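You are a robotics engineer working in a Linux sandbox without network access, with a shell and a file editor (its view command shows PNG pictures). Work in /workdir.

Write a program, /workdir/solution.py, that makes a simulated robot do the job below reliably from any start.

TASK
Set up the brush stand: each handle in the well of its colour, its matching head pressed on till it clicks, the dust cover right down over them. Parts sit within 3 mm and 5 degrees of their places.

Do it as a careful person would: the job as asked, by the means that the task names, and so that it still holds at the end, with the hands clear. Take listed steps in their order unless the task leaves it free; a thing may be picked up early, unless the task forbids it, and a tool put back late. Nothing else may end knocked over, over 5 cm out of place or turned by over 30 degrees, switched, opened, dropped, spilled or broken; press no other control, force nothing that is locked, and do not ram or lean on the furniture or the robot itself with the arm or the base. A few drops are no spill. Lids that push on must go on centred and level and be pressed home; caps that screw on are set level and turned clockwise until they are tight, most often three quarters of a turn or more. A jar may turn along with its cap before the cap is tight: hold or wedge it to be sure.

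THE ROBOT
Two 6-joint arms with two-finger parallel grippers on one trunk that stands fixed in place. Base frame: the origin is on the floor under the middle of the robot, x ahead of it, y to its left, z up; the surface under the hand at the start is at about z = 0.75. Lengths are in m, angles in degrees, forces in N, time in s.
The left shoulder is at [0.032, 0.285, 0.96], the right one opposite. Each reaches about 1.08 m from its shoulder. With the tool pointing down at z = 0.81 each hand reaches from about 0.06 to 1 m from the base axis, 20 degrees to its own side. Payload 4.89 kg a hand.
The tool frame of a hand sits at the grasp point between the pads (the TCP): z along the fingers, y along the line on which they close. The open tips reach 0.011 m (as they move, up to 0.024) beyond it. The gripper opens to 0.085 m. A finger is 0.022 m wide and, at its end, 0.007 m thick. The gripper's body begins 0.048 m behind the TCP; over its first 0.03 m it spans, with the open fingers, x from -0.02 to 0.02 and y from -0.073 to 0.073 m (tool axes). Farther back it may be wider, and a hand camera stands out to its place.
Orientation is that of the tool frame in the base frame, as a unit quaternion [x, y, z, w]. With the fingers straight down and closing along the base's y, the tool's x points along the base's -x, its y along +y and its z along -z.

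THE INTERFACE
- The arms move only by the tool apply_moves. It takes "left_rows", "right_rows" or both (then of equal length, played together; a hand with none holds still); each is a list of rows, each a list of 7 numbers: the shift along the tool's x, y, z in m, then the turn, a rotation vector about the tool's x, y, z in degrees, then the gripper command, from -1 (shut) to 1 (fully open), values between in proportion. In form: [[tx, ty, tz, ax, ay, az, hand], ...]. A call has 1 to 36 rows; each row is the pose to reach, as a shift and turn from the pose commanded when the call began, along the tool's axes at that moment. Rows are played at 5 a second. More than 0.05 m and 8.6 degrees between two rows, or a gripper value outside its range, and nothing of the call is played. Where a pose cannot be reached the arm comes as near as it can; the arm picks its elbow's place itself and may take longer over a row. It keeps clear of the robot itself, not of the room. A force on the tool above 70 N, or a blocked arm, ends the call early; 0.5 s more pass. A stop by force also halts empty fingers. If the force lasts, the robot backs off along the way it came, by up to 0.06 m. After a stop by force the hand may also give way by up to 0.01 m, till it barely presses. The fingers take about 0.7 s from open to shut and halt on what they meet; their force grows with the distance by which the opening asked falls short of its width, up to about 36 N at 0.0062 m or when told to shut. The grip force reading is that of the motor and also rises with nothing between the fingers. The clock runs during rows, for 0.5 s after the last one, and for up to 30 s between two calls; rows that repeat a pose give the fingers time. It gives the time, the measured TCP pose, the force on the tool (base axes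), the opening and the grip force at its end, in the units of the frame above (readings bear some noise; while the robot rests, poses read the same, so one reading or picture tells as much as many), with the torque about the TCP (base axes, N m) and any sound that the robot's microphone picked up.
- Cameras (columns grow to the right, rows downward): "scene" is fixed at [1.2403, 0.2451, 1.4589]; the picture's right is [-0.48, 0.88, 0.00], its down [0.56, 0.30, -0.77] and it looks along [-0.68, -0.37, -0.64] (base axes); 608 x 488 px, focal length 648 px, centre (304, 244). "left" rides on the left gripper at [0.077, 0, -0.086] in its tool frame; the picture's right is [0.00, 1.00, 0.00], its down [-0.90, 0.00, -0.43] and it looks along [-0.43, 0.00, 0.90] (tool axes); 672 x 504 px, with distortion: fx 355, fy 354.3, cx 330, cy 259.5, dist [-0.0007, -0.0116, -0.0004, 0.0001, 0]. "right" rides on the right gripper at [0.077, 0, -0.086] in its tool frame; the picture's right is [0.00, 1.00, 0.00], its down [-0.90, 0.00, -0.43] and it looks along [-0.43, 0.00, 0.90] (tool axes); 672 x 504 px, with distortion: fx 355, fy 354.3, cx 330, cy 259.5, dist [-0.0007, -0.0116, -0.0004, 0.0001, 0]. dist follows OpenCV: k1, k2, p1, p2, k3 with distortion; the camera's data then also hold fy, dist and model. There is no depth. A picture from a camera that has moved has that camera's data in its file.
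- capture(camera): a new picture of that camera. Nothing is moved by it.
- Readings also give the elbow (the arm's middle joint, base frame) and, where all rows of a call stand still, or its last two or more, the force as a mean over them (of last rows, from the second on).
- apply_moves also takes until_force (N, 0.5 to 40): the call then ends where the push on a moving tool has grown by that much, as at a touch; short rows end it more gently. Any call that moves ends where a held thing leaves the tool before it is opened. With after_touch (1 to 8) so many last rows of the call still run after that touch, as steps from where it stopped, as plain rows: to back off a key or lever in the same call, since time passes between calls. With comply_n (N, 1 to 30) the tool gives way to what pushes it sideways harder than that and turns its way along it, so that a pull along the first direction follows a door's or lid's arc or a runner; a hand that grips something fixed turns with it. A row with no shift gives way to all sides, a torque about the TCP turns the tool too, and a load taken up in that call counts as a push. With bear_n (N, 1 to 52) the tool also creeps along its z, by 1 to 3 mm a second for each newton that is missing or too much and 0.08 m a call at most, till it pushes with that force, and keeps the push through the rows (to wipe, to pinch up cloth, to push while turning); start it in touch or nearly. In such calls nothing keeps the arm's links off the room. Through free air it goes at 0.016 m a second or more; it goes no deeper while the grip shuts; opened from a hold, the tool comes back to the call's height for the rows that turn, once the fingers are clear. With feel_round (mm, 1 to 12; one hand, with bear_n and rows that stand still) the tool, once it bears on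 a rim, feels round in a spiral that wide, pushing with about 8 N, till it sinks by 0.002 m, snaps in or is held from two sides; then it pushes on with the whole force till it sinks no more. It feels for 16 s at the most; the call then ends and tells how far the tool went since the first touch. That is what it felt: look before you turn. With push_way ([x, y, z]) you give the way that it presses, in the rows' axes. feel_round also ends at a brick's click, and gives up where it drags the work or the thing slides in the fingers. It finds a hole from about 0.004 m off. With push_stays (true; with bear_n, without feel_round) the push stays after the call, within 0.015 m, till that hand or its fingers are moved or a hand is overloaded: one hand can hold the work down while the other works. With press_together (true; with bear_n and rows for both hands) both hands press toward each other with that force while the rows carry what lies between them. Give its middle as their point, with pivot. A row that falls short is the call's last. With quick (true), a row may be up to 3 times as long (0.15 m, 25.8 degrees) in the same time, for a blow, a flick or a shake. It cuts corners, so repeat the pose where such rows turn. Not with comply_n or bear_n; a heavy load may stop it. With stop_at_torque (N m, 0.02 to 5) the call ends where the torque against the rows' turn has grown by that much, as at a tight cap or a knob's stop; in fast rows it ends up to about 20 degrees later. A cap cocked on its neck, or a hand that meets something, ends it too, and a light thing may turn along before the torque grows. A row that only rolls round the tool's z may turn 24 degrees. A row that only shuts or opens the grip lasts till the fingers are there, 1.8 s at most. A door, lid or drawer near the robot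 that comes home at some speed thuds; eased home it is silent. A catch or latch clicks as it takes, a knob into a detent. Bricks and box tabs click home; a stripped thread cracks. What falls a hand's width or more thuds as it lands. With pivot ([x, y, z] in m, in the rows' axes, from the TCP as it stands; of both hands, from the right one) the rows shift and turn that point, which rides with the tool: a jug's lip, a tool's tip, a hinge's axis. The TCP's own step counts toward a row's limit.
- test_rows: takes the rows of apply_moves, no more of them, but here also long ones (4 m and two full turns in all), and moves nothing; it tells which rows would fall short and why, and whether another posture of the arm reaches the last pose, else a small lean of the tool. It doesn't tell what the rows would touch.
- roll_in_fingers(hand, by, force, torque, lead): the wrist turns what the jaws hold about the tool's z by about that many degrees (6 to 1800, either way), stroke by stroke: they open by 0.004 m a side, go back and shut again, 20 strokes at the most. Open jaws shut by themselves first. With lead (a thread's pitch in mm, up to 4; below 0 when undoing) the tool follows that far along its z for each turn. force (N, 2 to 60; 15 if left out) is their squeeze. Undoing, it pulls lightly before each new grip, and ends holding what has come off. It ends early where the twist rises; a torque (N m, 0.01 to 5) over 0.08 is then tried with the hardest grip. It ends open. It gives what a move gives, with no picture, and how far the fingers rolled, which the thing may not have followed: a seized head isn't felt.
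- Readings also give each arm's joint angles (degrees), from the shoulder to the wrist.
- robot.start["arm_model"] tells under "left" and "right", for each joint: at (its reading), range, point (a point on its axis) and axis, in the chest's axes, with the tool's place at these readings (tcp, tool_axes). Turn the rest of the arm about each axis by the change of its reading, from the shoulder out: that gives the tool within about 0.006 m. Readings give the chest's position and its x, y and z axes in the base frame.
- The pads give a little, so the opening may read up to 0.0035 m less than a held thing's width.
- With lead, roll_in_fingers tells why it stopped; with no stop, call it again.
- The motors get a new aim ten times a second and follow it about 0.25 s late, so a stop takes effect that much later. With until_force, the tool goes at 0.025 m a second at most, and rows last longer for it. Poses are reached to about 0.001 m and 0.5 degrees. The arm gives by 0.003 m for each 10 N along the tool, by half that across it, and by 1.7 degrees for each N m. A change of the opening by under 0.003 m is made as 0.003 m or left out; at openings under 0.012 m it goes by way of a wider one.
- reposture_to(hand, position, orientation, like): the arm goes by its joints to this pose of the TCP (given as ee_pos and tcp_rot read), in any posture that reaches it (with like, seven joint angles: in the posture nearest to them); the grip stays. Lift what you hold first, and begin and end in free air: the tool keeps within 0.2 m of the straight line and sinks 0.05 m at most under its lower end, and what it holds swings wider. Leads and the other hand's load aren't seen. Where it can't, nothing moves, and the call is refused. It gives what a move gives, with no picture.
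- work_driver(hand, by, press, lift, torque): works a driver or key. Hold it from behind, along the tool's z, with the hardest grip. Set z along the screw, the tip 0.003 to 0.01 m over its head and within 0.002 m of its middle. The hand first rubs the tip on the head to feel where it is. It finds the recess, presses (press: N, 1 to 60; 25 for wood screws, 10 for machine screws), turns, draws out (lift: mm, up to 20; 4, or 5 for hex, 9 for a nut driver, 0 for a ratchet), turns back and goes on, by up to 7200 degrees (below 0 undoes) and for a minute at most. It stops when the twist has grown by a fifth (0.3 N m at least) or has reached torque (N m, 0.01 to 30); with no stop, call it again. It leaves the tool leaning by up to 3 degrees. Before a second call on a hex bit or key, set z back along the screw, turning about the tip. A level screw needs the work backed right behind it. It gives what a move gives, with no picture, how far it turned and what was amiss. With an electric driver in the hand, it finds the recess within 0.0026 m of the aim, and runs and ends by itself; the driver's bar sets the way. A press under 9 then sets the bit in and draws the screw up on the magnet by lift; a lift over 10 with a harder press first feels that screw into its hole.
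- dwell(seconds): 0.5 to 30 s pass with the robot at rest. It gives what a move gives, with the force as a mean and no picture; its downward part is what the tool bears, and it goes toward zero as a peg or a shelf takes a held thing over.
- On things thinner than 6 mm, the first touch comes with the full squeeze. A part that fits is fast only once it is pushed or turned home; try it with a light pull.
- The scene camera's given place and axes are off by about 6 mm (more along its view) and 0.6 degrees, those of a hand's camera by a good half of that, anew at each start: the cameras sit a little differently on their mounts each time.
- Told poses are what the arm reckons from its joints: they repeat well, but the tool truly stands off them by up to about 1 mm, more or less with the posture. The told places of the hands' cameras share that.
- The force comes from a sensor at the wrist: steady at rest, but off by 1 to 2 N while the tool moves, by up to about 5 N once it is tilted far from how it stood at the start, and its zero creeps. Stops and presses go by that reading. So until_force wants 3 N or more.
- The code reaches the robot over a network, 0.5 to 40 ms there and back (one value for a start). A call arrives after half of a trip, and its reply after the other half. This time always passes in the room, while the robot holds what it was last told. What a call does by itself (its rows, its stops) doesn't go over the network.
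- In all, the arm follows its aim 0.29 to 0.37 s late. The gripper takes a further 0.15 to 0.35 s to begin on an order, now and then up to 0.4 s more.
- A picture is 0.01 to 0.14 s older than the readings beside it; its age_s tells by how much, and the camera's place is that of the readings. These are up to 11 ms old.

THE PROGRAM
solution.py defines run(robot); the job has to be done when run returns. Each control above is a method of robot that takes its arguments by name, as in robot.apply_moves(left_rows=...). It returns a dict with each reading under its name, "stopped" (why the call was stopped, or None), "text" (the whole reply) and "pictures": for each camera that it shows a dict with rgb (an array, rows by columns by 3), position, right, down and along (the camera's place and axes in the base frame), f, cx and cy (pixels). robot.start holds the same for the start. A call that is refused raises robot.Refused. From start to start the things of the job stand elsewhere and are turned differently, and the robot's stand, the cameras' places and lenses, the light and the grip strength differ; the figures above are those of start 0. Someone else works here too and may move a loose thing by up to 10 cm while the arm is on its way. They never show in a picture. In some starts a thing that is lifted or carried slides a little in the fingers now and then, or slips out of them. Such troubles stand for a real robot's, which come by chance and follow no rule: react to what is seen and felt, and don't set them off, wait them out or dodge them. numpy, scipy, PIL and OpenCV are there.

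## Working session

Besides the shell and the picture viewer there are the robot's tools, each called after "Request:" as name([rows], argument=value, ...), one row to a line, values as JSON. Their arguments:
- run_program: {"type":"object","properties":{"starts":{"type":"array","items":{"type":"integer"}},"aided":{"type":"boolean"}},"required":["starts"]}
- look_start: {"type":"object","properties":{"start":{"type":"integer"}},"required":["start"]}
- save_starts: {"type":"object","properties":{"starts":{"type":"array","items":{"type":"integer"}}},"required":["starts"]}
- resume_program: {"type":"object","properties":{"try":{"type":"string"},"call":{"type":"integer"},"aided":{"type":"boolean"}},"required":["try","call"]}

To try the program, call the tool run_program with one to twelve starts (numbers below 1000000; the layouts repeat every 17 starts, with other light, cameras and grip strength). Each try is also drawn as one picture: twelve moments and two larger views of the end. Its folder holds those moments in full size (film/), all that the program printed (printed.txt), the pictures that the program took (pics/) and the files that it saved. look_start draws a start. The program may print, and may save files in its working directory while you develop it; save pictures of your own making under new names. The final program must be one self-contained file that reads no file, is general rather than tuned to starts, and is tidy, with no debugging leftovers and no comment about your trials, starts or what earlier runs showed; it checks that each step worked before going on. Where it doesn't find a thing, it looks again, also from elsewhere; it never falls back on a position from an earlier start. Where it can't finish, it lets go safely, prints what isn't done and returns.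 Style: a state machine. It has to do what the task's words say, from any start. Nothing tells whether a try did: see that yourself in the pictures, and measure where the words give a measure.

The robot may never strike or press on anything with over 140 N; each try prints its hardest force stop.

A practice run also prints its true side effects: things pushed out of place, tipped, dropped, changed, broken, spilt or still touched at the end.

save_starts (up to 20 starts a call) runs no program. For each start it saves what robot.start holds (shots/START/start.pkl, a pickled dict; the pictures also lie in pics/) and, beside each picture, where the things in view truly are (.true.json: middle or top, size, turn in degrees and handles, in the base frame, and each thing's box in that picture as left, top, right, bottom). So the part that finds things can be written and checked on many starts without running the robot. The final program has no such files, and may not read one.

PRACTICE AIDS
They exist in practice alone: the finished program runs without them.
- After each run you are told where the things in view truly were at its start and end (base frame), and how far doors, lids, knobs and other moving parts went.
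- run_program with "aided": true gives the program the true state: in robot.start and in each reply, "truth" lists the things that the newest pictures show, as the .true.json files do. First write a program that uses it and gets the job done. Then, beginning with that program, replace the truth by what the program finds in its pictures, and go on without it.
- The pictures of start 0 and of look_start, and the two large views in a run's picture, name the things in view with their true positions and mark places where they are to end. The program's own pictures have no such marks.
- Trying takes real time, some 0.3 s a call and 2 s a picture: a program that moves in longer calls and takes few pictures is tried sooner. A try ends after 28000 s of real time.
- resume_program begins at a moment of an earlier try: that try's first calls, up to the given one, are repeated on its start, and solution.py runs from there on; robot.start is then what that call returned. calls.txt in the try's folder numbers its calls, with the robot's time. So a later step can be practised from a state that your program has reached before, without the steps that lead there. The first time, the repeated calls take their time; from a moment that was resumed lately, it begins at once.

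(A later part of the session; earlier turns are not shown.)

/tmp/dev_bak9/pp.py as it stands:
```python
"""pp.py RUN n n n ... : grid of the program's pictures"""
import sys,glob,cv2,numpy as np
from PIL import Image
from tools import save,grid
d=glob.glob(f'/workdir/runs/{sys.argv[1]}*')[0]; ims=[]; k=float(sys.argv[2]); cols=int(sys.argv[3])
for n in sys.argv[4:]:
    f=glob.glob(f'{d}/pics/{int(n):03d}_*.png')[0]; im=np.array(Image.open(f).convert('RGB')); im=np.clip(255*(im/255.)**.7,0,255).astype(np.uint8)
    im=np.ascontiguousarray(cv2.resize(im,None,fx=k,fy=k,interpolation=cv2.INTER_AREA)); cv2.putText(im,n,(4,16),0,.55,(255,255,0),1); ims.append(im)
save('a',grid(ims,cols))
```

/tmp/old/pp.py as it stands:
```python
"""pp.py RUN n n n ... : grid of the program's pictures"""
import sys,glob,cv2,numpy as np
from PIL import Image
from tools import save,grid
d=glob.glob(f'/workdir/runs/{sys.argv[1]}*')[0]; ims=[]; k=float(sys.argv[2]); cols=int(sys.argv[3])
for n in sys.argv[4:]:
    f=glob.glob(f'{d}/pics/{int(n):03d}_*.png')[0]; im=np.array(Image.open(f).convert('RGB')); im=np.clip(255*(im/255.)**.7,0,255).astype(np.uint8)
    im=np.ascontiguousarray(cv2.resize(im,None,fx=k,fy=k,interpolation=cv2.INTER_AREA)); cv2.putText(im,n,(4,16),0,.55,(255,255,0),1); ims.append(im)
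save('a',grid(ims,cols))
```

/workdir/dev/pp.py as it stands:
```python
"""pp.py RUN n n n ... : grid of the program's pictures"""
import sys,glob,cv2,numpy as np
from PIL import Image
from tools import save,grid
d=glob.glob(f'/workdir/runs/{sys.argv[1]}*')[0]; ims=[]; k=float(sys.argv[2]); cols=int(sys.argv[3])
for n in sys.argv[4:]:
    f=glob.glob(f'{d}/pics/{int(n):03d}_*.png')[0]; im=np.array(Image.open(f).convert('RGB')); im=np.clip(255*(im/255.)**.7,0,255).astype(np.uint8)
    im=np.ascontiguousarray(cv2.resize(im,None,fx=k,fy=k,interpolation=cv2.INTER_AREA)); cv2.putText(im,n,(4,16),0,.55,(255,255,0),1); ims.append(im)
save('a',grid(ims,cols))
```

View /workdir/runs/028_start4003/film.png

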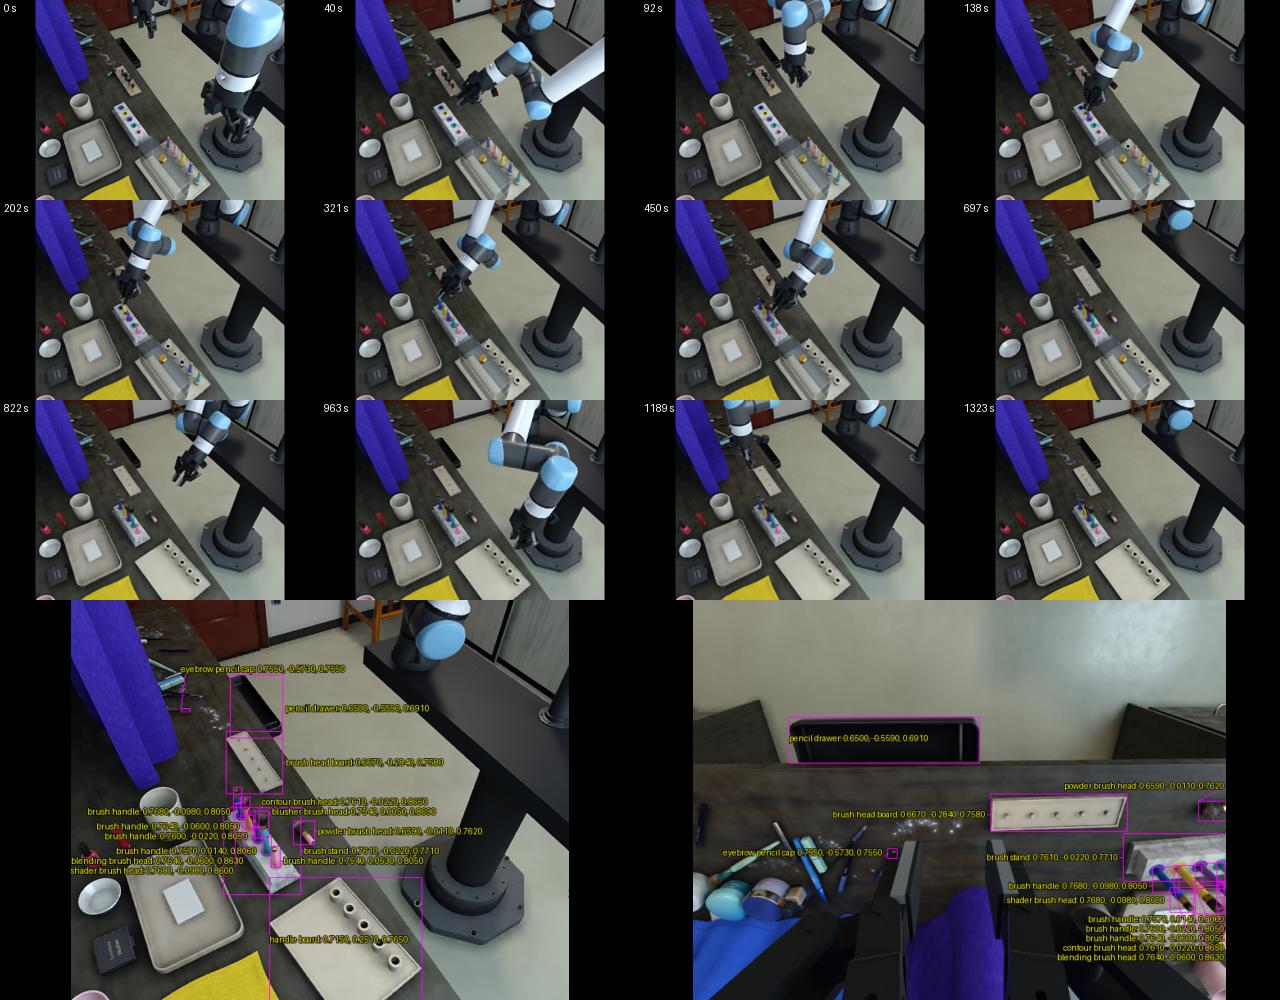

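```bash
cd /workdir; cat dev/p80_job.py
```

```text
# ---------------------------------------------------------------- the job

STAGES = {"handle": list(HANDLES.values()), "head": list(HEADS.values()), "cover": [KNOB]}
PARTS = [shape for stage in STAGES.values() for shape in stage]
STANDING_HEIGHT = {"handle": 0.10, "head": 0.07, "cover": 0.19}
SURVEY_SPOTS = [(-0.07, 0.27), (-0.09, -0.25), (-0.1, -0.42), (-0.12, 0.0), (-0.07, 0.45), (0.0, -0.2), (0.0, 0.15),
                (0.07, -0.06), (0.07, 0.06)]
LEEWAY = 0.04
MOST_STEPS, MOST_SETBACKS, MOST_SETBACKS_WITH_A_PART = 260, 28, 10

# How a part goes in: from how high over its seat, with what play, and how far down it is when it has found the way;
# the doubt in the aim (ahead, aside, at the ends of a turned cover); the force, the step and the number of tries.
Fit = namedtuple("Fit", "entry play sunk doubt force step tries")
FITS = {"handle": Fit(WELL_DEPTH, 0.0013, 0.005, (0.0013, 0.0008, 0.0), 12.0, 0.002, 18),
        "head": Fit(0.0095, 0.0013, 0.0013, (0.0012, 0.0008, 0.0), 6.0, 0.001, 14),
        "cover": Fit(WELL_DEPTH, 0.0011, 0.006, (0.0009, 0.0007, 0.0005), 4.0, 0.002, 16)}


class Search:
    """Where the way into a seat may be: offsets from the aim, whose odds each miss lowers."""

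    def __init__(self, fit):
        self.play = fit.play
        self.spots = np.random.default_rng(0).standard_t(3, (2500, 3)) * fit.doubt
        self.odds = np.ones(len(self.spots))
        self.offset = np.zeros(3)

    def fits(self, offsets):
        ahead, aside, turned = np.moveaxis(np.abs(offsets[..., None, :] - self.spots), -1, 0)
        return 1 - ramp(np.hypot(ahead + turned, aside), 0.6 * self.play, 1.3 * self.play)

    def miss(self, offset):
        self.odds *= 1 - 0.95 * self.fits(offset)
        self.offset = self.spots[np.argmax(self.fits(self.spots[:500]) @ self.odds)]


class Job:
    """The state machine. Each state is a method that does one step, checks it and returns the next state."""

    def __init__(self, robot):
        self.robot = robot
        self.room = Room()
        self.arms = [Arm(robot, hand, self.room) for hand in MIRROR]
        self.part = None
        self.views = []
        self.failed_grasps = []
        self.hints = []
        self.inspected_for = "handle"
        self.stand_refound = False
        self.setbacks = Counter()

    def run(self):
        state = self.overview
        for _ in range(MOST_STEPS):
            try:
                state = state()
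            except (Trouble, self.robot.Refused) as trouble:
                print(f"Setback: {trouble}")
                self.setbacks[self.part] += 1
                state = self.recover
            if state is None:
                return
            if self.setbacks[self.part] > MOST_SETBACKS_WITH_A_PART or self.setbacks.total() > MOST_SETBACKS:
                break
        self.give_up()

    def use(self, arm):
        """Give one arm the room to work in."""
        for other in self.arms:
            if other is not arm:
                other.park()
        self.arm = arm

    def use_arm_near(self, point):
        right, left = self.arms
        self.use(left if point[1] > (0.25 if self.arm is right else -0.05) else right)

    def viewing_yaw(self, point):
        """From which side to look at a point: after each setback, from another."""
        return self.arm.natural_yaw(point) / 2 + (0, 15, -15, 35, -35)[self.setbacks[self.part] % 5]

    def stage(self):
        """The kind of part whose turn it is."""
        return next((shape.kind for shape in PARTS if shape not in self.room.seated), "done")

    def missing(self):
        return [shape for shape in PARTS if self.room.place_of(shape) is None]

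    def waiting(self):
        """The parts whose turn it is and whose places are known."""
        return [shape for shape in STAGES.get(self.stage(), [])
                if shape not in self.room.seated and shape not in self.missing()]

    def notice(self, views, shape):
        """Look for a part in the pictures and note its place; tells whether it was seen."""
        room = self.room
        if shape == KNOB:
            cover = find_cover(views, room.table_z + BOARD_FLOOR + COVER_HEIGHT + KNOB_HEIGHT, room.cover)
            room.cover = cover or room.cover
            return bool(cover)
        rod = search_rod(views, shape, room)
        if rod is None and shape.kind == "head" == self.stage():
            rod = find_on_spigot(views, room.seat(shape))
        if rod is None:
            return False
        exact = measure_rod(views, rod, room.table_z)
        room.rods[shape] = rod = exact or rod
        if shape.kind == "handle" and rod.upright and abs(rod.base[2] - room.table_z - BOARD_FLOOR) < 0.003:
            room.cups[shape] = rod.base
        return bool(exact)

    def notice_board(self, views):
        room = self.room
        room.board = (room.board and fit_board(views, room.board)) or find_board(views, room.table_z) or room.board

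    def look_at_cover(self, top, distance):
        """Look for the cover where its knob's top is thought to be; tells whether it was seen."""
        yaw = self.viewing_yaw(top)
        self.views = self.arm.look(top - 0.011 * UP, [(yaw + 30, 15, distance), (yaw - 30, 28, distance)], KNOB)
        return self.notice(self.views, KNOB)

    def check_hold(self, view):
        """See how the load sits in the fingers; tells whether its place in them had to be corrected."""
        load = self.arm.load
        if self.part.kind == "head" and swing_in_fingers(view, load.rod.carried(view.position, view.rotation)) > 28:
            raise Trouble(f"the {self.part} has swung round in the fingers")
        return self.part == KNOB and follow_held_cover(view, load)

    def lift(self, least):
        """Raise the load by the least height, and right out of the stand if it is in it."""
        arm, room, shape = self.arm, self.room, self.part
        rod = arm.load.rod.carried(arm.aim, arm.aim_rotation)
        way = rod.axis if rod.upright else UP
        if room.near_stand(rod):
            least = max(least, room.seat(shape).base[2] + HOVER[shape.kind] - rod.base[2])
        arm.move(arm.aim + least * way / way[2], step=0.008)

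    def lose(self, shape, place):
        """Forget where a part was, and look for it near the place first."""
        self.hints.insert(0, np.array([*place[:2], self.room.table_z + 0.02]))
        self.room.rods.pop(shape, None)
        self.room.seated.pop(shape, None)
        if shape == KNOB:
            self.room.cover = None

    def doubt_neighbours(self, rod):
        """Forget those of a part's neighbours that the pictures do not show."""
        for neighbour in self.room.neighbours(rod):
            if agreement(self.views, neighbour) < 0.3 or not self.room.could_hold(neighbour):
                self.lose(neighbour.shape, neighbour.base)

    # ------------------------------------------------------------ states: looking

    def overview(self):
        """From high up, find the stand and the cover, which is the tallest thing to keep clear of."""
        room = self.room
        room.unseen_height = STANDING_HEIGHT["cover"]
        for x, arm in itertools.product((0.83, 0.93, 0.72), self.arms):
            self.use(arm)
            views, stand = [], None
            for y in (-0.08, 0.1, -0.25, 0.28):
                views += arm.look(np.array([x, y, TABLE_Z + 0.1]) * MIRROR[arm.hand], [(0, 15, 0.35)])
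                if views and not stand and (stand := spot_stand(views[-1], TABLE_Z + STAND_HEIGHT)):
                    room.set_stand(stand)
                    for view in views:
                        view.maps.clear()
                if stand and any(self.notice([view], KNOB) for view in reversed(views)):
                    room.unseen_height = STANDING_HEIGHT["handle"]
                    return self.calibrate
        raise Trouble("the stand and the cover are not in sight")

    def calibrate(self):
        """Learn how each hand's camera is mounted, from the stand's rings; then measure the cover anew."""
        room = self.room
        for arm in self.arms:
            if arm.calibrated:
                continue
            self.use(arm)
            yaw = self.viewing_yaw(room.stand.centre)
            wishes = [(yaw + 55, 15, 0.19), (yaw, -15, 0.19), (yaw - 50, 15, 0.19), (yaw - 10, 50, 0.19),
                      (yaw + 20, 35, 0.19)]
            seen = [(view, stand) for view in arm.look(room.stand.centre + 0.05 * UP, wishes)
                    if (stand := spot_stand(view, room.stand.centre[2]))]
            sightings = [(view, ring_centres(view, stand)) for view, stand in seen]
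            known = any(other.calibrated for other in self.arms)
            stand = None
            if sum(len(centres) >= 3 for _, centres in sightings) >= 3:
                stand = calibrate(arm.camera, sightings, room.stand, 0.0016 if known else 0.2)
            if not stand or any(sighted.colours != stand.colours for _, sighted in seen):
                raise Trouble(f"the {arm.hand} camera's pictures of the stand do not agree")
            room.set_stand(stand)
            arm.calibrated = True
        self.use_arm_near(room.cover.centre)
        if not self.look_at_cover(room.cover.centre, 0.25):
            self.lose(KNOB, room.cover.centre)
        return self.survey

    def survey(self):
        """Look over the table for the missing parts. One that is hidden may show once others are out of the way."""
        room = self.room
        for spot in self.hints[:2] + [room.stand.centre + [x, y, -0.02] for x, y in SURVEY_SPOTS]:
            if not self.missing():
                break
            room.unseen_height = max(STANDING_HEIGHT[shape.kind] for shape in self.missing())
            self.use_arm_near(spot)
            if not room.cover and self.look_at_cover(spot + COVER_HEIGHT * UP, 0.3):
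                room.unseen_height = STANDING_HEIGHT["handle"]
            rods = [shape for shape in self.missing() if shape != KNOB]
            if rods:
                yaw = self.viewing_yaw(spot)
                views = self.arm.look(spot, [(yaw + 30, 35, 0.28), (yaw, 5, 0.28), (yaw - 30, 35, 0.28)])
                for shape in rods:
                    self.notice(views, shape)
                if not room.board:
                    self.notice_board(views)
        self.hints = self.hints if self.missing() else []
        if not self.missing() or (room.cover and self.waiting()):
            room.unseen_height = 0.0
            return self.choose
        if any(room.cover_hinders(hint, 0.2) for hint in self.hints):
            return self.make_room
        self.setbacks[self.part] += 1
        raise Trouble("not in sight: " + ", ".join(map(str, self.missing())))

    def choose(self):
        """Pick the next part and the arm for it. Each stage begins with an inspection of what is done."""
        room = self.room
        for shape in filter(room.is_home, self.waiting()):
            room.set_seated(shape)
        waiting = self.waiting()
        if room.cover_in_the_way():
            waiting = [KNOB]
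        elif self.inspected_for != self.stage():
            return self.inspect
        elif not waiting:
            return self.finish if self.stage() == "done" else self.survey
        if self.stage() == "handle":
            waiting.sort(key=lambda shape: np.linalg.norm(room.place_of(shape).base - room.stand.centre))
        best = (np.inf, waiting[self.setbacks.total() % len(waiting)], None)
        for (order, shape), arm in itertools.product(enumerate(waiting), self.arms):
            cost = 0.6 * order + 0.6 * self.setbacks[shape] + 0.4 * (arm is not self.arm)
            if cost < best[0] and (grasp := plan_grasp(arm.hand, room, room.place_of(shape), self.failed_grasps)):
                best = min(best, (cost + grasp.cost, shape, arm), key=lambda option: option[0])
        _, self.part, arm = best
        rod = room.place_of(self.part)
        awkward = arm is None or (self.setbacks[self.part] > 3 and not rod.upright)
        if awkward and self.part != KNOB and room.cover_hinders(rod.at(rod.shape.length / 2), 0.1):
            return self.make_room
        if arm is None and not room.leeway:
            room.leeway = LEEWAY
            return self.choose
        self.use(arm or min(self.arms, key=lambda arm: plan_rolling(arm.hand, room, rod)[0]))
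        return self.locate

    def make_room(self):
        """The cover hides a part or keeps the hand from it: see that there is bare table to set it aside on."""
        room, place = self.room, self.room.cover_aside()
        along, across = np.meshgrid(np.linspace(-0.11, 0.11, 111), np.linspace(-0.04, 0.04, 41))
        ground = place.at(along, across, -COVER_HEIGHT - KNOB_HEIGHT)
        self.use_arm_near(place.centre)
        views = self.arm.look(ground.mean(axis=(0, 1)), [(self.viewing_yaw(place.centre), 5, 0.35)])
        if not any(looks_bare(view, ground) for view in views):
            raise Trouble("there is no free place for the cover")
        room.cover_wanted_aside, room.unseen_height = True, 0.0
        return self.choose

    def locate(self):
        """Look closely at the part and at what lies around it."""
        room, arm, shape = self.room, self.arm, self.part
        rod = room.place_of(shape)
        if shape == KNOB:
            seen = self.look_at_cover(room.cover.centre, 0.23)
        else:
            target = rod.at(shape.body_end * (0.75 if shape.kind == "handle" else 0.5))
            yaw = self.viewing_yaw(target)
            wishes = ([(yaw + 35, 40, 0.19), (yaw - 35, 40, 0.19)] if rod.upright else
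                      [(yaw + 50, 20, 0.17), (yaw, -10, 0.17), (yaw - 50, 20, 0.17)])
            self.views = arm.look(target, wishes, shape)
            seen = self.notice(self.views, shape)
        if not seen:
            self.lose(shape, rod.base)
            raise Trouble(f"the {shape} is not where it was seen")
        for neighbour in room.neighbours(rod):
            self.notice(self.views, neighbour.shape)
        if not rod.upright:
            self.notice_board(self.views)
        if np.linalg.norm(room.place_of(shape).base - rod.base) > 0.03 or room.is_home(shape):
            return self.choose
        return self.take

    def inspect(self):
        """Check that the stand, and every part that was put in place, stands there."""
        room, arm = self.room, self.arm
        if KNOB in room.seated:
            del room.seated[KNOB]
            if not self.look_at_cover(room.cover.centre, 0.23):
                self.lose(KNOB, room.stand.centre)
                raise Trouble("the cover is not on the stand")
            room.set_stand(fit_stand(self.views, room.stand) or room.stand)
            if not room.is_home(KNOB):
                raise Trouble("the cover is not right down")
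            room.set_seated(KNOB)
        else:
            yaw = self.viewing_yaw(room.stand.centre)
            wishes = [(yaw + 30, 40, 0.21), (yaw, 28, 0.23), (yaw - 30, 40, 0.21)]
            views = arm.look(room.stand.centre + 0.035 * UP, wishes)
            stand = fit_stand(views, room.stand)
            if not stand:
                return self.refind_stand
            room.set_stand(stand)
            topmost = [shape for shape in room.seated if shape.kind == "head" or HEADS[shape.colour] not in room.seated]
            for shape in topmost:
                seat = room.seat(shape)
                rod = measure_rod(views, seat, room.table_z)
                error = rod.at(shape.body_end) - seat.at(shape.body_end) if rod else None
                if rod is None or np.linalg.norm(error) > 0.003:
                    self.lose(shape, seat.base)
                    raise Trouble(f"the {shape} is not in its place")
                if shape.kind == "handle":
                    room.seated[shape] = room.seated[shape] + 0.5 * error * [1, 1, 0]
        self.inspected_for = self.stage()
        return self.choose

    def refind_stand(self):
        """The stand has been moved: find it again."""
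        room, arm = self.room, self.arm
        yaw = self.viewing_yaw(room.stand.centre)
        for wishes in ([(yaw, -10, 0.3), (yaw + 30, 5, 0.3)], [(yaw - 30, 15, 0.35), (yaw, 28, 0.35)]):
            views = arm.look(room.stand.centre, wishes)
            for view in views:
                stand = find_stand(view, room.stand.centre[2], 4)
                if stand and stand.colours == room.stand.colours and (stand := fit_stand(views, stand)):
                    room.set_stand(stand)
                    self.stand_refound = True
                    return self.carry if arm.load else self.choose
        raise Trouble("the stand is not in sight")

    # ------------------------------------------------------------ states: handling

    def take(self):
        """Close the fingers on the part and lift it."""
        room, arm, shape = self.room, self.arm, self.part
        rod = room.place_of(shape)
        grasp = plan_grasp(arm.hand, room, rod, self.failed_grasps)
        if grasp is None:
            return self.roll_out
        self.failed_grasps.append(grasp)
        back = -APPROACH * grasp.rotation[:, 2]
        arm.travel(grasp.position + back, grasp.rotation, grasp.opening)
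        view = arm.view()
        if has_left(view, rod, room.things(shape)):
            raise Trouble(f"the {shape} has been moved")
        self.notice(self.views + [view], shape)
        s = (grasp.position - rod.base) @ rod.axis - 0.01
        shift, rod = room.place_of(shape).at(s) - rod.at(s), room.place_of(shape)
        if np.linalg.norm(shift) > 0.004:
            raise Trouble(f"the {shape} is not where it seemed to be")
        if arm.touch(grasp.position + shift, 5.0, 0.005):
            if np.linalg.norm(arm.position - grasp.position - shift) > 0.003:
                raise Trouble(f"the fingers met something on their way to the {shape}")
            arm.move(arm.aim + 0.0007 * UP)
        arm.set_opening(0.0)
        if not -0.0045 < arm.width - grasp.width < 0.0035:
            raise Trouble(f"the fingers closed to {arm.width * 1000:.1f} mm, which is not the {shape}")
        arm.load = load_of(rod, room, arm.position, arm.rotation, arm.width)
        room.pick_up(shape)
        self.failed_grasps.pop()
        self.lift(LIFT[shape.kind])
        self.stand_refound = False
        return self.carry if grasp.final else self.lay_down

    def roll_out(self):
        """Roll a part that the fingers do not fit around away from what it lies against."""
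        arm, rod = self.arm, self.room.place_of(self.part)
        cost, position, rotation, stroke = plan_rolling(arm.hand, self.room, rod)
        if rod.upright or not np.isfinite(cost):
            self.doubt_neighbours(rod)
            raise Trouble(f"the {arm.hand} hand has no way to take the {self.part}")
        self.setbacks[self.part] += 1
        arm.travel(position + 0.02 * UP, rotation, 0.0)
        if not arm.touch(position - 0.007 * UP, 4.0, 0.001):
            raise Trouble(f"the fingertips did not meet the {self.part}")
        arm.move(arm.aim - 0.0015 * UP)
        arm.move(arm.aim + stroke, step=0.002)
        arm.move(arm.aim + 0.004 * UP, step=0.001)
        arm.move(arm.aim + 0.03 * UP)
        rod.base = rod.base + ROLL * unit(stroke * [1, 1, 0])
        return self.locate

    def carry(self):
        """Bring the part over its seat, and see that the stand is still there."""
        room, arm, shape = self.room, self.arm, self.part
        cost, seat, side = plan_placing(arm.hand, room, arm.load)
        if not np.isfinite(cost):
            return self.lay_down
        arm.travel(*carrying_poses(arm.load, seat.base + HOVER[shape.kind] * UP, UP, side))
        view = arm.view()
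        self.check_hold(view)
        stand = fit_stand([view], room.stand)
        if not stand:
            return self.put_in if self.stand_refound or shape == KNOB else self.refind_stand
        moved = np.linalg.norm(stand.wells() - room.stand.wells(), axis=1).max()
        steepness = unit(view.eye - stand.centre)[2]
        if moved * steepness > 0.0013 or (shape.kind == "handle" and steepness > 0.5):
            room.set_stand(stand)
        return self.carry if moved > 0.004 and moved * steepness > 0.0013 else self.put_in

    def put_in(self):
        """Lower the part, feeling for the way in, and press it home."""
        room, arm, shape = self.room, self.arm, self.part
        load, fit, seat = arm.load, FITS[shape.kind], room.seat(shape)
        yaw = azimuth(arm.aim_rotation @ load.side)
        yaw += wrap(room.stand.yaw - yaw, 180) * (shape == KNOB)
        ways, half_length = heading(yaw + np.array([-90.0, 0.0])), COVER_SIZE[0] / 2
        search = Search(fit)
        for _ in range(fit.tries):
            side = heading(yaw + np.degrees(search.offset[2] / half_length))
            position, rotation = carrying_poses(load, seat.base + search.offset[:2] @ ways, UP, side)
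            arm.move(np.array([*position[:2], arm.aim[2]]), rotation)
            arm.snaps = 0
            if not arm.touch(position - 0.009 * UP, fit.force, fit.step):
                raise Trouble(f"the {shape} finds no seat")
            over_rim = (arm.position - position)[2] - fit.entry
            if over_rim < -fit.sunk and self.press_home(position):
                room.set_seated(shape)
                return self.let_go
            if over_rim > 0.014:
                raise Trouble(f"the {shape} meets something over its seat")
            if over_rim > 0.0018:
                load.slide_down(over_rim)
                search = Search(fit)
            else:
                turned = np.radians(wrap(azimuth(arm.rotation @ load.side) - yaw)) * half_length * (shape == KNOB)
                search.miss(np.array([*ways @ (arm.position + arm.rotation @ load.foot() - seat.base), turned]))
            arm.move(np.array([*arm.aim[:2], position[2] + fit.entry + max(over_rim, 0) + 0.006]))
            if self.check_hold(arm.view()):
                search = Search(fit)
        raise Trouble(f"the {shape} does not go in")

    def press_home(self, aim):
        """Push a part that has found its way in; tells whether it is home."""
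        arm = self.arm
        if self.part.kind == "head":
            for force in (22.0, 32.0):
                if not arm.snaps:
                    arm.touch(aim - 0.02 * UP, force, 0.001)
            return arm.snaps > 0
        if (arm.position - aim)[2] > 0.003:
            arm.touch(aim - 0.009 * UP, 14.0, 0.002)
        return self.part.kind == "handle" or (arm.position - aim)[2] < 0.015

    def lay_down(self):
        """Put the part down where it is easy to take again."""
        arm = self.arm
        self.setbacks[self.part] += 1
        cost, place, side = plan_laying(arm.hand, self.room, arm.load)
        if not np.isfinite(cost):
            raise Trouble(f"no free spot for the {self.part}")
        position, rotation = carrying_poses(arm.load, place.base, place.axis, side)
        arm.travel(position + 0.04 * UP, rotation)
        if arm.touch(position - 0.006 * UP, 4.0, 0.002):
            arm.move(arm.aim + 0.0005 * UP)
        return self.let_go

    def let_go(self):
        """Open the fingers and draw them back."""
        arm = self.arm
        self.room.put_down(arm.load, arm.position, arm.rotation)
        width, arm.load, self.room.leeway = arm.load.width, None, 0.0
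        arm.set_opening(width + 2 * FINGER_GAP + 0.001)
        arm.move(arm.aim - APPROACH * arm.aim_rotation[:, 2], step=0.01)
        return self.choose

    # ------------------------------------------------------------ states: trouble and the end

    def recover(self):
        """Get the hand into a known state, then go on with whatever is next."""
        arm = self.arm
        if arm.load:
            self.inspected_for = None
            if arm.holds():
                self.lift(0.02)
                return self.lay_down
            self.lose(self.part, arm.position)
            arm.load = None
        if arm.opening == 0:
            arm.set_opening(arm.width + 2 * FINGER_GAP)
        if clearance(self.room.solids(), *arm.balls(arm.aim, arm.aim_rotation)) < 0.015:
            arm.move(arm.aim - 0.03 * arm.aim_rotation[:, 2], step=0.01)
        if not all(other.calibrated for other in self.arms):
            return self.overview
        return self.survey

    def give_up(self):
        """Put down what is held, clear the hands and say what is left."""
        try:
            if self.arm.load and self.arm.holds():
                self.lay_down()
                self.let_go()
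            for arm in self.arms:
                arm.park()
        except (Trouble, self.robot.Refused) as trouble:
            print(f"Could not clear the hands: {trouble}")
        left = [str(shape) for shape in PARTS if shape not in self.room.seated]
        print("Not in place: " + ", ".join(left) if left else "All is in place, but not checked.")

    def finish(self):
        for arm in self.arms:
            arm.park()
        print("The brush stand is set up.")


def run(robot):
    Job(robot).run()
```

```bash
cd /workdir; awk '{print}' runs/028_start4003/calls.txt | head -5; grep -n "" runs/028_start4003/calls.txt | awk -F'[ :]+' '{print}' | sed -n 230,330p | cut -c1-150
```

```text
1 2.1 s apply_moves
2 4.4 s apply_moves
3 4.4 s capture
4 7.3 s apply_moves
5 7.3 s capture
230:230 478.4 s apply_moves
231:231 478.4 s capture
232:232 481.2 s apply_moves
233:233 483.2 s apply_moves
234:234 485.1 s apply_moves
235:235 490.4 s apply_moves
236:236 490.4 s capture
237:237 492.1 s apply_moves
238:238 499.5 s apply_moves
239:239 500.8 s apply_moves
240:240 502.1 s apply_moves
241:241 504.1 s apply_moves
242:242 506.2 s apply_moves
243:243 510.1 s apply_moves
244:244 510.1 s capture
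245:245 512.4 s apply_moves
246:246 512.4 s capture
247:247 514.7 s apply_moves
248:248 514.7 s capture
249:249 519.9 s apply_moves
250:250 519.9 s capture
251:251 522.2 s apply_moves
252:252 522.2 s capture
253:253 524.5 s apply_moves
254:254 524.5 s capture
255:255 527.8 s apply_moves
256:256 527.8 s capture
257:257 530.0 s apply_moves
258:258 530.0 s capture
259:259 532.3 s apply_moves
260:260 532.4 s capture
261:261 534.6 s apply_moves
262:262 534.6 s capture
263:263 536.9 s apply_moves
264:264 536.9 s capture
265:265 539.2 s apply_moves
266:266 539.2 s capture
267:267 543.0 s apply_moves
268:268 543.0 s capture
269:269 545.3 s apply_moves
270:270 545.3 s capture
271:271 547.6 s apply_moves
272:272 547.6 s capture
273:273 554.3 s apply_moves
274:274 554.3 s capture
275:275 558.0 s apply_moves
276:276 558.0 s capture
277:277 562.7 s apply_moves
278:278 562.7 s capture
279:279 565.3 s apply_moves
280:280 565.3 s capture
281:281 568.0 s apply_moves
282:282 568.0 s capture
283:283 571.4 s apply_moves
284:284 571.4 s capture
285:285 573.7 s apply_moves
286:286 573.7 s capture
287:287 576.2 s apply_moves
288:288 576.2 s capture
289:289 580.9 s apply_moves
290:290 580.9 s capture
291:291 583.6 s apply_moves
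292:292 583.6 s capture
293:293 586.4 s apply_moves
294:294 586.4 s capture
295:295 590.3 s apply_moves
296:296 590.3 s capture
297:297 593.0 s apply_moves
298:298 593.0 s capture
299:299 595.3 s apply_moves
300:300 595.3 s capture
301:301 598.9 s apply_moves
302:302 598.9 s capture
303:303 601.6 s apply_moves
304:304 601.6 s capture
305:305 604.3 s apply_moves
306:306 604.3 s capture
307:307 608.0 s apply_moves
308:308 611.1 s apply_moves
309:309 611.1 s capture
310:310 613.8 s apply_moves
311:311 613.8 s capture
312:312 616.1 s apply_moves
313:313 616.1 s capture
314:314 618.3 s apply_moves
315:315 621.0 s apply_moves
316:316 621.0 s capture
317:317 623.7 s apply_moves
318:318 623.7 s capture
319:319 626.4 s apply_moves
320:320 626.4 s capture
321:321 632.6 s apply_moves
322:322 632.6 s capture
323:323 635.7 s apply_moves
324:324 635.7 s capture
325:325 638.0 s apply_moves
326:326 638.0 s capture
327:327 641.6 s apply_moves
328:328 641.6 s capture
329:329 644.1 s apply_moves
330:330 644.1 s capture
```

```bash
cd /workdir; cat dev/p50_room.py dev/p10_head.py
```

```text
# ---------------------------------------------------------------- what stands on the table

Solid = namedtuple("Solid", "centre axes half radius")


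def capsule(start, end, radius):
    length = np.linalg.norm(end - start)
    return Solid((start + end) / 2, frame_along((end - start) / length if length else UP), UP * length / 2, radius)


def block(slab, size, low, high, along=0.0, across=0.0):
    """A box that is turned like the slab, between two heights above its centre."""
    return Solid(slab.at(along, across, (low + high) / 2), slab.axes(), np.array([*size, high - low]) / 2, 0.0)


def rod_solids(rod, tuft_margin):
    shape = rod.shape
    if not shape.tuft_radius:
        return [capsule(rod.at(0.004), rod.at(shape.length - 0.004), shape.radius)]
    widest = shape.length - shape.tuft_radius
    neck = (shape.gold_end + widest) / 2
    return [capsule(rod.at(0.004), rod.at(shape.gold_end), shape.radius + 0.0005),
            capsule(rod.at(neck), rod.at(neck), (shape.gold_radius + shape.tuft_radius) / 2 + tuft_margin),
            capsule(rod.at(widest), rod.at(widest), shape.tuft_radius + tuft_margin)]


def knob_of(cover):
    return Rod(KNOB, cover.at(0.0, up=-KNOB_HEIGHT), cover.up)


def distances(solids, points):
    """From each point to the nearest of the solids; negative inside."""
    points = np.asarray(points, np.float32)
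    flat, nearest = points.reshape(-1, 3).T.copy(), np.full(points.size // 3, np.inf, np.float32)
    for centre, axes, half, radius in solids:
        outside = np.abs(np.float32(axes.T) @ flat - np.float32(centre @ axes)[:, None]) - np.float32(half)[:, None]
        beyond = np.sqrt(np.square(np.maximum(outside, 0)).sum(axis=0))
        np.minimum(nearest, beyond + np.minimum(outside.max(axis=0), 0) - radius, out=nearest)
    return nearest.reshape(points.shape[:-1])


def body_balls(hand, opening, positions, rotations, load=None):
    """The arm, the hand and its load as balls: their centres at each tool pose, and their radii."""
    riding = hand_balls(round(opening, 3))
    riding = np.concatenate([riding, load.balls()]) if load else riding
    centres = positions[..., None, :] + riding[:, :3] @ np.swapaxes(rotations, -1, -2)
    centres = np.concatenate([centres, posture(hand, positions, rotations).balls], axis=-2)
    return np.float32(centres), np.append(riding[:, 3], ARM_RADII)


def clearance(solids, centres, radii):
    """For each pose, the least distance of its balls from the solids."""
    return (distances(solids, centres) - radii).min(axis=-1)


class Room:
    """Where the things of the job were last seen."""

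    def __init__(self):
        self.table_z = TABLE_Z
        self.stand = self.board = self.cover = self.cover_home = None
        self.rods = {}
        self.cups = {}
        self.seated = {}
        self.unseen_height = self.leeway = 0.0
        self.cover_wanted_aside = False

    def set_stand(self, stand):
        self.stand, self.table_z = stand, stand.centre[2] - STAND_HEIGHT

    def seat(self, shape):
        """A part's place in the finished stand, as its handle was seen to stand there."""
        if shape == KNOB:
            return Rod(KNOB, self.stand.centre + (COVER_HEIGHT - WELL_DEPTH) * UP, UP)
        foot = self.stand.well(shape.colour) - WELL_DEPTH * UP + self.seated.get(HANDLES[shape.colour], 0.0)
        return Rod(shape, foot + (shape.kind == "head") * HANDLES[shape.colour].body_end * UP, UP)

    def place_of(self, shape):
        if shape == KNOB:
            return self.cover and knob_of(self.cover)
        return self.seat(shape) if shape in self.seated else self.rods.get(shape)

    def neighbours(self, rod):
        return [other for other in self.rods.values()
                if other.shape != rod.shape and np.linalg.norm(other.base - rod.base) < 0.1]

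    def is_home(self, shape):
        """Whether a part was last seen in its seat."""
        rod, seat = self.place_of(shape), self.seat(shape)
        error = rod.at(shape.body_end) - seat.at(shape.body_end)
        if shape == KNOB:
            turned = wrap(self.cover.yaw - self.stand.yaw, 180)
            return np.linalg.norm(error) < 0.005 and abs(error[2]) < 0.0028 and abs(turned) < 5
        return np.linalg.norm(error) < 0.003 and abs(error[2]) < 0.0022 and angle_between(rod.axis, UP) < 5

    def cover_in_the_way(self):
        """Whether the cover is wanted aside, or has come to rest by the stand or on it without being right down."""
        if not self.cover or self.is_home(KNOB):
            return False
        return self.cover_wanted_aside or bool(self.cover_home and self.near_stand(knob_of(self.cover)))

    def cover_aside(self):
        """The cover on the table beside its first place, on the side away from the stand."""
        x, y, _ = (self.cover_home or self.cover).centre
        return Slab(np.array([x - 0.045, y + np.copysign(0.28, y - self.stand.centre[1]),
                              self.table_z + COVER_HEIGHT + KNOB_HEIGHT]), 90.0)

    def cover_hinders(self, point, reach):
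        """Whether the cover stands near a point and has not been set aside yet."""
        return bool(self.cover and distances(self.cover_solids(), point) < reach
                    and np.linalg.norm(self.cover.centre - self.cover_aside().centre) > 0.06)

    def near_stand(self, rod):
        """Whether a part may be caught in the stand or among its brushes."""
        apart = np.linalg.norm((self.stand.wells() - rod.base)[:, :2], axis=1).min()
        return apart < (0.14 if rod.shape == KNOB else 0.012)

    def over_stand(self, point):
        return bool(np.linalg.norm((self.stand.wells() - point)[:, :2], axis=1).min() < 0.045)

    def could_hold(self, rod):
        """Whether a part can really be there: not in mid air, in the table or in the other part of its colour."""
        handle, head = (rod if shape == rod.shape else self.place_of(shape)
                        for shape in (HANDLES[rod.shape.colour], HEADS[rod.shape.colour]))
        if handle and head and distances([capsule(*handle.at([0.0, handle.shape.body_end - 0.014]), 0.009)],
                                         head.at(np.linspace(0.0, head.shape.gold_end, 8))).min() < 0:
            return False
        lowest = rod.at([0.0, rod.shape.gold_end])[:, 2].min() - self.table_z
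        return lowest > -0.008 and (lowest < 0.036 or self.over_stand(rod.base))

    def set_seated(self, shape):
        self.rods.pop(shape, None)
        self.seated[shape] = np.zeros(3)

    def pick_up(self, shape):
        self.rods.pop(shape, None)
        if shape == KNOB:
            self.cover_home, self.cover = self.cover_home or self.cover, None

    def put_down(self, load, position, rotation):
        rod = load.rod.carried(position, rotation)
        if rod.shape == KNOB:
            self.cover, self.cover_wanted_aside = load.cover(position, rotation), False
        elif rod.shape not in self.seated:
            self.rods[rod.shape] = rod

    def handle_board(self):
        """The board that the handles stood on, by the row of its cups."""
        if len(self.cups) < 2:
            return None
        feet = np.array(list(self.cups.values()))
        row = Slab(feet.mean(axis=0), azimuth(np.linalg.svd(feet - feet.mean(axis=0))[2][0]) % 180)
        return Slab(row.at(0.0, -CUPS_AHEAD), row.yaw)

    def landmarks(self):
        """Points that are known to lie over the table."""
        points = [rod.base for rod in self.rods.values()]
        for slab, size in [(self.stand, FLANGE_SIZE), (self.board, BOARD_SIZE), (self.cover, COVER_SIZE),
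                           (self.handle_board(), HANDLE_BOARD_SIZE)]:
            if slab:
                points += list(slab.at(*rectangle_sides(size, (2, 0))[0].T))
        return np.array(points)

    def solids(self, *without):
        """Everything to keep clear of, but for the given parts. Drawers may stand out under the table's edge."""
        front = self.landmarks()[:, 0].min() - 0.09 if self.stand else 0.0
        table = Slab(np.array([front + 1.0, 0.0, self.table_z]), 0.0)
        return [block(table, (2.0, 4.0), -1.0, 0.0), block(table, (4.0, 4.0), -1.0, -0.03)] + self.things(*without)

    def things(self, *without):
        solids = []
        if self.stand:
            solids += [block(self.stand, BLOCK_SIZE, -STAND_HEIGHT, 0.0),
                       block(self.stand, FLANGE_SIZE, -STAND_HEIGHT, -WELL_DEPTH)]
        if self.board:
            (length, width), floor = BOARD_SIZE, BOARD_FLOOR - BOARD_RIM
            solids.append(block(self.board, BOARD_SIZE, -BOARD_RIM, floor))
            for sign in (-1, 1):
                solids += [block(self.board, (length, 0.005), floor, 0.0005, across=sign * (width / 2 - 0.0022)),
                           block(self.board, (0.005, width), floor, 0.0005, along=sign * (length / 2 - 0.0022))]
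            pegs = self.board.at(PEG_PITCH * np.arange(-2, 3), 0.0, floor)
            solids += [capsule(peg, peg + (PEG_TOP - BOARD_FLOOR - 0.003) * UP, 0.004) for peg in pegs]
        if handle_board := self.handle_board():
            solids.append(block(handle_board, HANDLE_BOARD_SIZE, -BOARD_FLOOR, 0.0))
            solids += [capsule(foot, foot + 0.014 * UP, 0.0125) for foot in self.cups.values()]
        if self.cover and KNOB not in without:
            solids += self.cover_solids()
        for shape in {**self.rods, **self.seated}:
            if shape not in (*without, KNOB):
                solids += rod_solids(self.place_of(shape), -0.0005 if shape in self.seated else 0.001)
        return solids

    def cover_solids(self):
        return [block(self.cover, COVER_SIZE, -KNOB_HEIGHT - COVER_HEIGHT, -KNOB_HEIGHT),
                capsule(*knob_of(self.cover).at([0.0, KNOB_HEIGHT - 0.008]), KNOB_RADIUS + 0.002)]

    def bounds(self):
        """Where the hands have no business: among things not yet found, and behind the things of the job.

        The leeway lets them go a little farther behind, for a part that cannot be reached otherwise."""
        bounds = [block(Slab(self.table_z * UP, 0.0), (4.0, 4.0), -1.0, self.unseen_height)] * bool(self.unseen_height)
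        if self.stand:
            rear = [*self.stand.wells(), *(rod.base for rod in self.rods.values())]
            rear += [cover.centre for cover in (self.cover, self.cover_home) if cover]
            wall = Slab(np.array([max(point[0] for point in rear) + self.leeway + 0.55, 0.0, self.table_z]), 0.0)
            bounds.append(block(wall, (1.0, 4.0), 0.0, 1.0))
        return bounds
"""Set up the brush stand: handles into their wells, heads onto the handles, the cover over them."""
import itertools
from collections import Counter, namedtuple
from dataclasses import dataclass, field, replace
from functools import lru_cache

import cv2
import numpy as np
from scipy.optimize import least_squares, linear_sum_assignment
from scipy.spatial.transform import Rotation as Rot

UP = np.array([0.0, 0.0, 1.0])
TABLE_Z = 0.75

# Colours of the things of the job. Yellow is wide enough to take in gold, which it resembles in warm light.
Tint = namedtuple("Tint", "hue width saturation edge_hue")
TINTS = {"blue": Tint(222, 19, 0.3, 222), "yellow": Tint(48, 19, 0.36, 48), "purple": Tint(268, 20, 0.28, 268),
         "teal": Tint(178, 22, 0.3, 182), "pink": Tint(332, 27, 0.13, 310), "gold": Tint(35, 9, 0.36, 39)}
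COLOURS = ("blue", "yellow", "purple", "teal", "pink")

# Their sizes, in m.
STAND_HEIGHT, WELL_PITCH, WELL_DEPTH, RING_RADIUS = 0.042, 0.038, 0.030, 0.0134
BLOCK_SIZE, FLANGE_SIZE = (0.196, 0.052), (0.214, 0.070)
BOARD_SIZE, BOARD_FLOOR, BOARD_RIM, PEG_TOP, PEG_PITCH = (0.220, 0.060), 0.008, 0.0105, 0.016, 0.042
HANDLE_BOARD_SIZE, CUPS_AHEAD = (0.235, 0.170), 0.051
COVER_SIZE, COVER_HEIGHT, KNOB_RADIUS, KNOB_HEIGHT = (0.204, 0.060), 0.148, 0.012, 0.022
COVER_INSETS = [(0.0024, 0.0024, 0.0005), (0.006, 0.006, 0.004)]


@dataclass(frozen=True)
class Shape:
    """A turned part: a coloured body, then a gold piece, then (on a head) the bristles."""
    kind: str
    colour: str
    radius: float
    body_end: float
    gold_end: float
    gold_radius: float
    length: float
    tuft_radius: float = 0.0

    def __str__(self):
        return "dust cover" if self.kind == "cover" else f"{self.colour} {self.kind}"


HANDLES = {colour: Shape("handle", colour, 0.0064, 0.0775, 0.0867, 0.004, 0.087) for colour in COLOURS}
HEADS = {colour: Shape("head", colour, 0.007, 0.018, 0.0285, ferrule, length, tuft)
         for colour, ferrule, length, tuft in [
             ("blue", 0.0053, 0.041, 0.0052), ("yellow", 0.007, 0.047, 0.0075), ("purple", 0.0078, 0.049, 0.0105),
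             ("teal", 0.0082, 0.055, 0.0125), ("pink", 0.0082, 0.060, 0.0155)]}
KNOB = Shape("cover", "gold", KNOB_RADIUS, KNOB_HEIGHT, KNOB_HEIGHT, KNOB_RADIUS, KNOB_HEIGHT)


# ---------------------------------------------------------------- geometry

def unit(v):
    v = np.asarray(v, float)
    return v / np.maximum(np.linalg.norm(v, axis=-1, keepdims=True), 1e-12)


def dot(a, b):
    return np.sum(a * b, axis=-1, keepdims=True)


def heading(degrees):
    angle = np.radians(degrees)
    return np.stack([np.cos(angle), np.sin(angle), np.zeros_like(angle)], axis=-1)


def azimuth(v):
    return float(np.degrees(np.arctan2(v[1], v[0])))


def wrap(degrees, period=360.0):
    return (degrees + period / 2) % period - period / 2


def angle_between(a, b):
    return float(np.degrees(np.arccos(np.clip(unit(a) @ unit(b), -1, 1))))


def turn(axis, degrees):
    return Rot.from_rotvec(unit(axis) * np.radians(degrees)).as_matrix()


def frame_along(axis):
    """Axes whose third is the given one and whose first points as far down as it can."""
    side = unit(np.cross(UP, axis)) if abs(axis[2]) < 0.999 else unit(np.cross(axis, [1.0, 0.0, 0.0]))
    return np.column_stack([np.cross(side, axis), side, axis])


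@dataclass
class Rod:
    """A handle, a head or the knob in space: the middle of its lower end and the way from there to its tip."""
    shape: Shape
    base: np.ndarray
    axis: np.ndarray

    def at(self, s):
        return self.base + np.multiply.outer(s, self.axis)

    @property
    def upright(self):
        return self.shape == KNOB or self.axis[2] > 0.9

    def carried(self, position, rotation):
        """From a tool's axes into the base frame."""
        return Rod(self.shape, position + rotation @ self.base, rotation @ self.axis)

    def relative(self, position, rotation):
        """From the base frame into a tool's axes."""
        return Rod(self.shape, rotation.T @ (self.base - position), rotation.T @ self.axis)


@dataclass
class Slab:
    """Something oblong: the middle of its top, the way of its long side and, if it leans, its own up."""
    centre: np.ndarray
    yaw: float
    up: np.ndarray = field(default_factory=UP.copy, kw_only=True)

    def axes(self):
        along = unit(np.cross(heading(self.yaw + 90), self.up))
        return np.column_stack([along, np.cross(self.up, along), self.up])

    def at(self, along, across=0.0, up=0.0):
        return self.centre + np.stack(np.broadcast_arrays(along, across, up), axis=-1) @ self.axes().T


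@dataclass
class Stand(Slab):
    colours: tuple = ()

    def wells(self):
        return self.at(WELL_PITCH * np.arange(-2, 3))

    def well(self, colour):
        return self.wells()[self.colours.index(colour)]
```

```bash
cd /workdir; ls runs/028_start4003/pics | grep png | sed -n 55,95p | tr '\n' ' '; sed -n 195,236p runs/028_start4003/calls.txt | tr '\n' ';'
```

```text
170_right.png 177_right.png 180_right.png 182_right.png 184_right.png 186_right.png 188_right.png 194_right.png 203_right.png 205_right.png 208_right.png 213_right.png 222_right.png 224_right.png 227_right.png 232_right.png 238_right.png 245_right.png 248_right.png 250_right.png 252_right.png 259_right.png 267_right.png 270_right.png 272_right.png 277_right.png 286_right.png 288_right.png 290_right.png 292_right.png 294_right.png 296_right.png 299_right.png 301_right.png 303_right.png 305_right.png 307_right.png 309_right.png 311_right.png 313_right.png 315_right.png 195 393.4 s capture;196 394.8 s apply_moves;197 399.8 s apply_moves;198 402.2 s apply_moves;199 403.5 s apply_moves;200 403.5 s capture;201 404.8 s apply_moves;202 408.1 s apply_moves;203 414.1 s apply_moves;204 416.1 s apply_moves;205 418.2 s apply_moves;206 421.8 s apply_moves;207 421.8 s capture;208 424.7 s apply_moves;209 424.7 s capture;210 427.2 s apply_moves;211 427.2 s capture;212 432.3 s apply_moves;213 432.3 s capture;214 435.2 s apply_moves;215 437.2 s apply_moves;216 439.1 s apply_moves;217 445.8 s apply_moves;218 449.6 s apply_moves;219 449.6 s capture;220 451.0 s apply_moves;221 456.2 s apply_moves;222 459.1 s apply_moves;223 464.5 s apply_moves;224 466.3 s apply_moves;225 468.4 s apply_moves;226 471.8 s apply_moves;227 471.8 s capture;228 475.2 s apply_moves;229 475.2 s capture;230 478.4 s apply_moves;231 478.4 s capture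;232 481.2 s apply_moves;233 483.2 s apply_moves;234 485.1 s apply_moves;235 490.4 s apply_moves;236 490.4 s capture;
```

```bash
cd /workdir/dev; python3 pp.py 028_start4003 0.62 3 248 250 252 259 267 270 272 277 286 288 290 292
```

```text
(no output)
```

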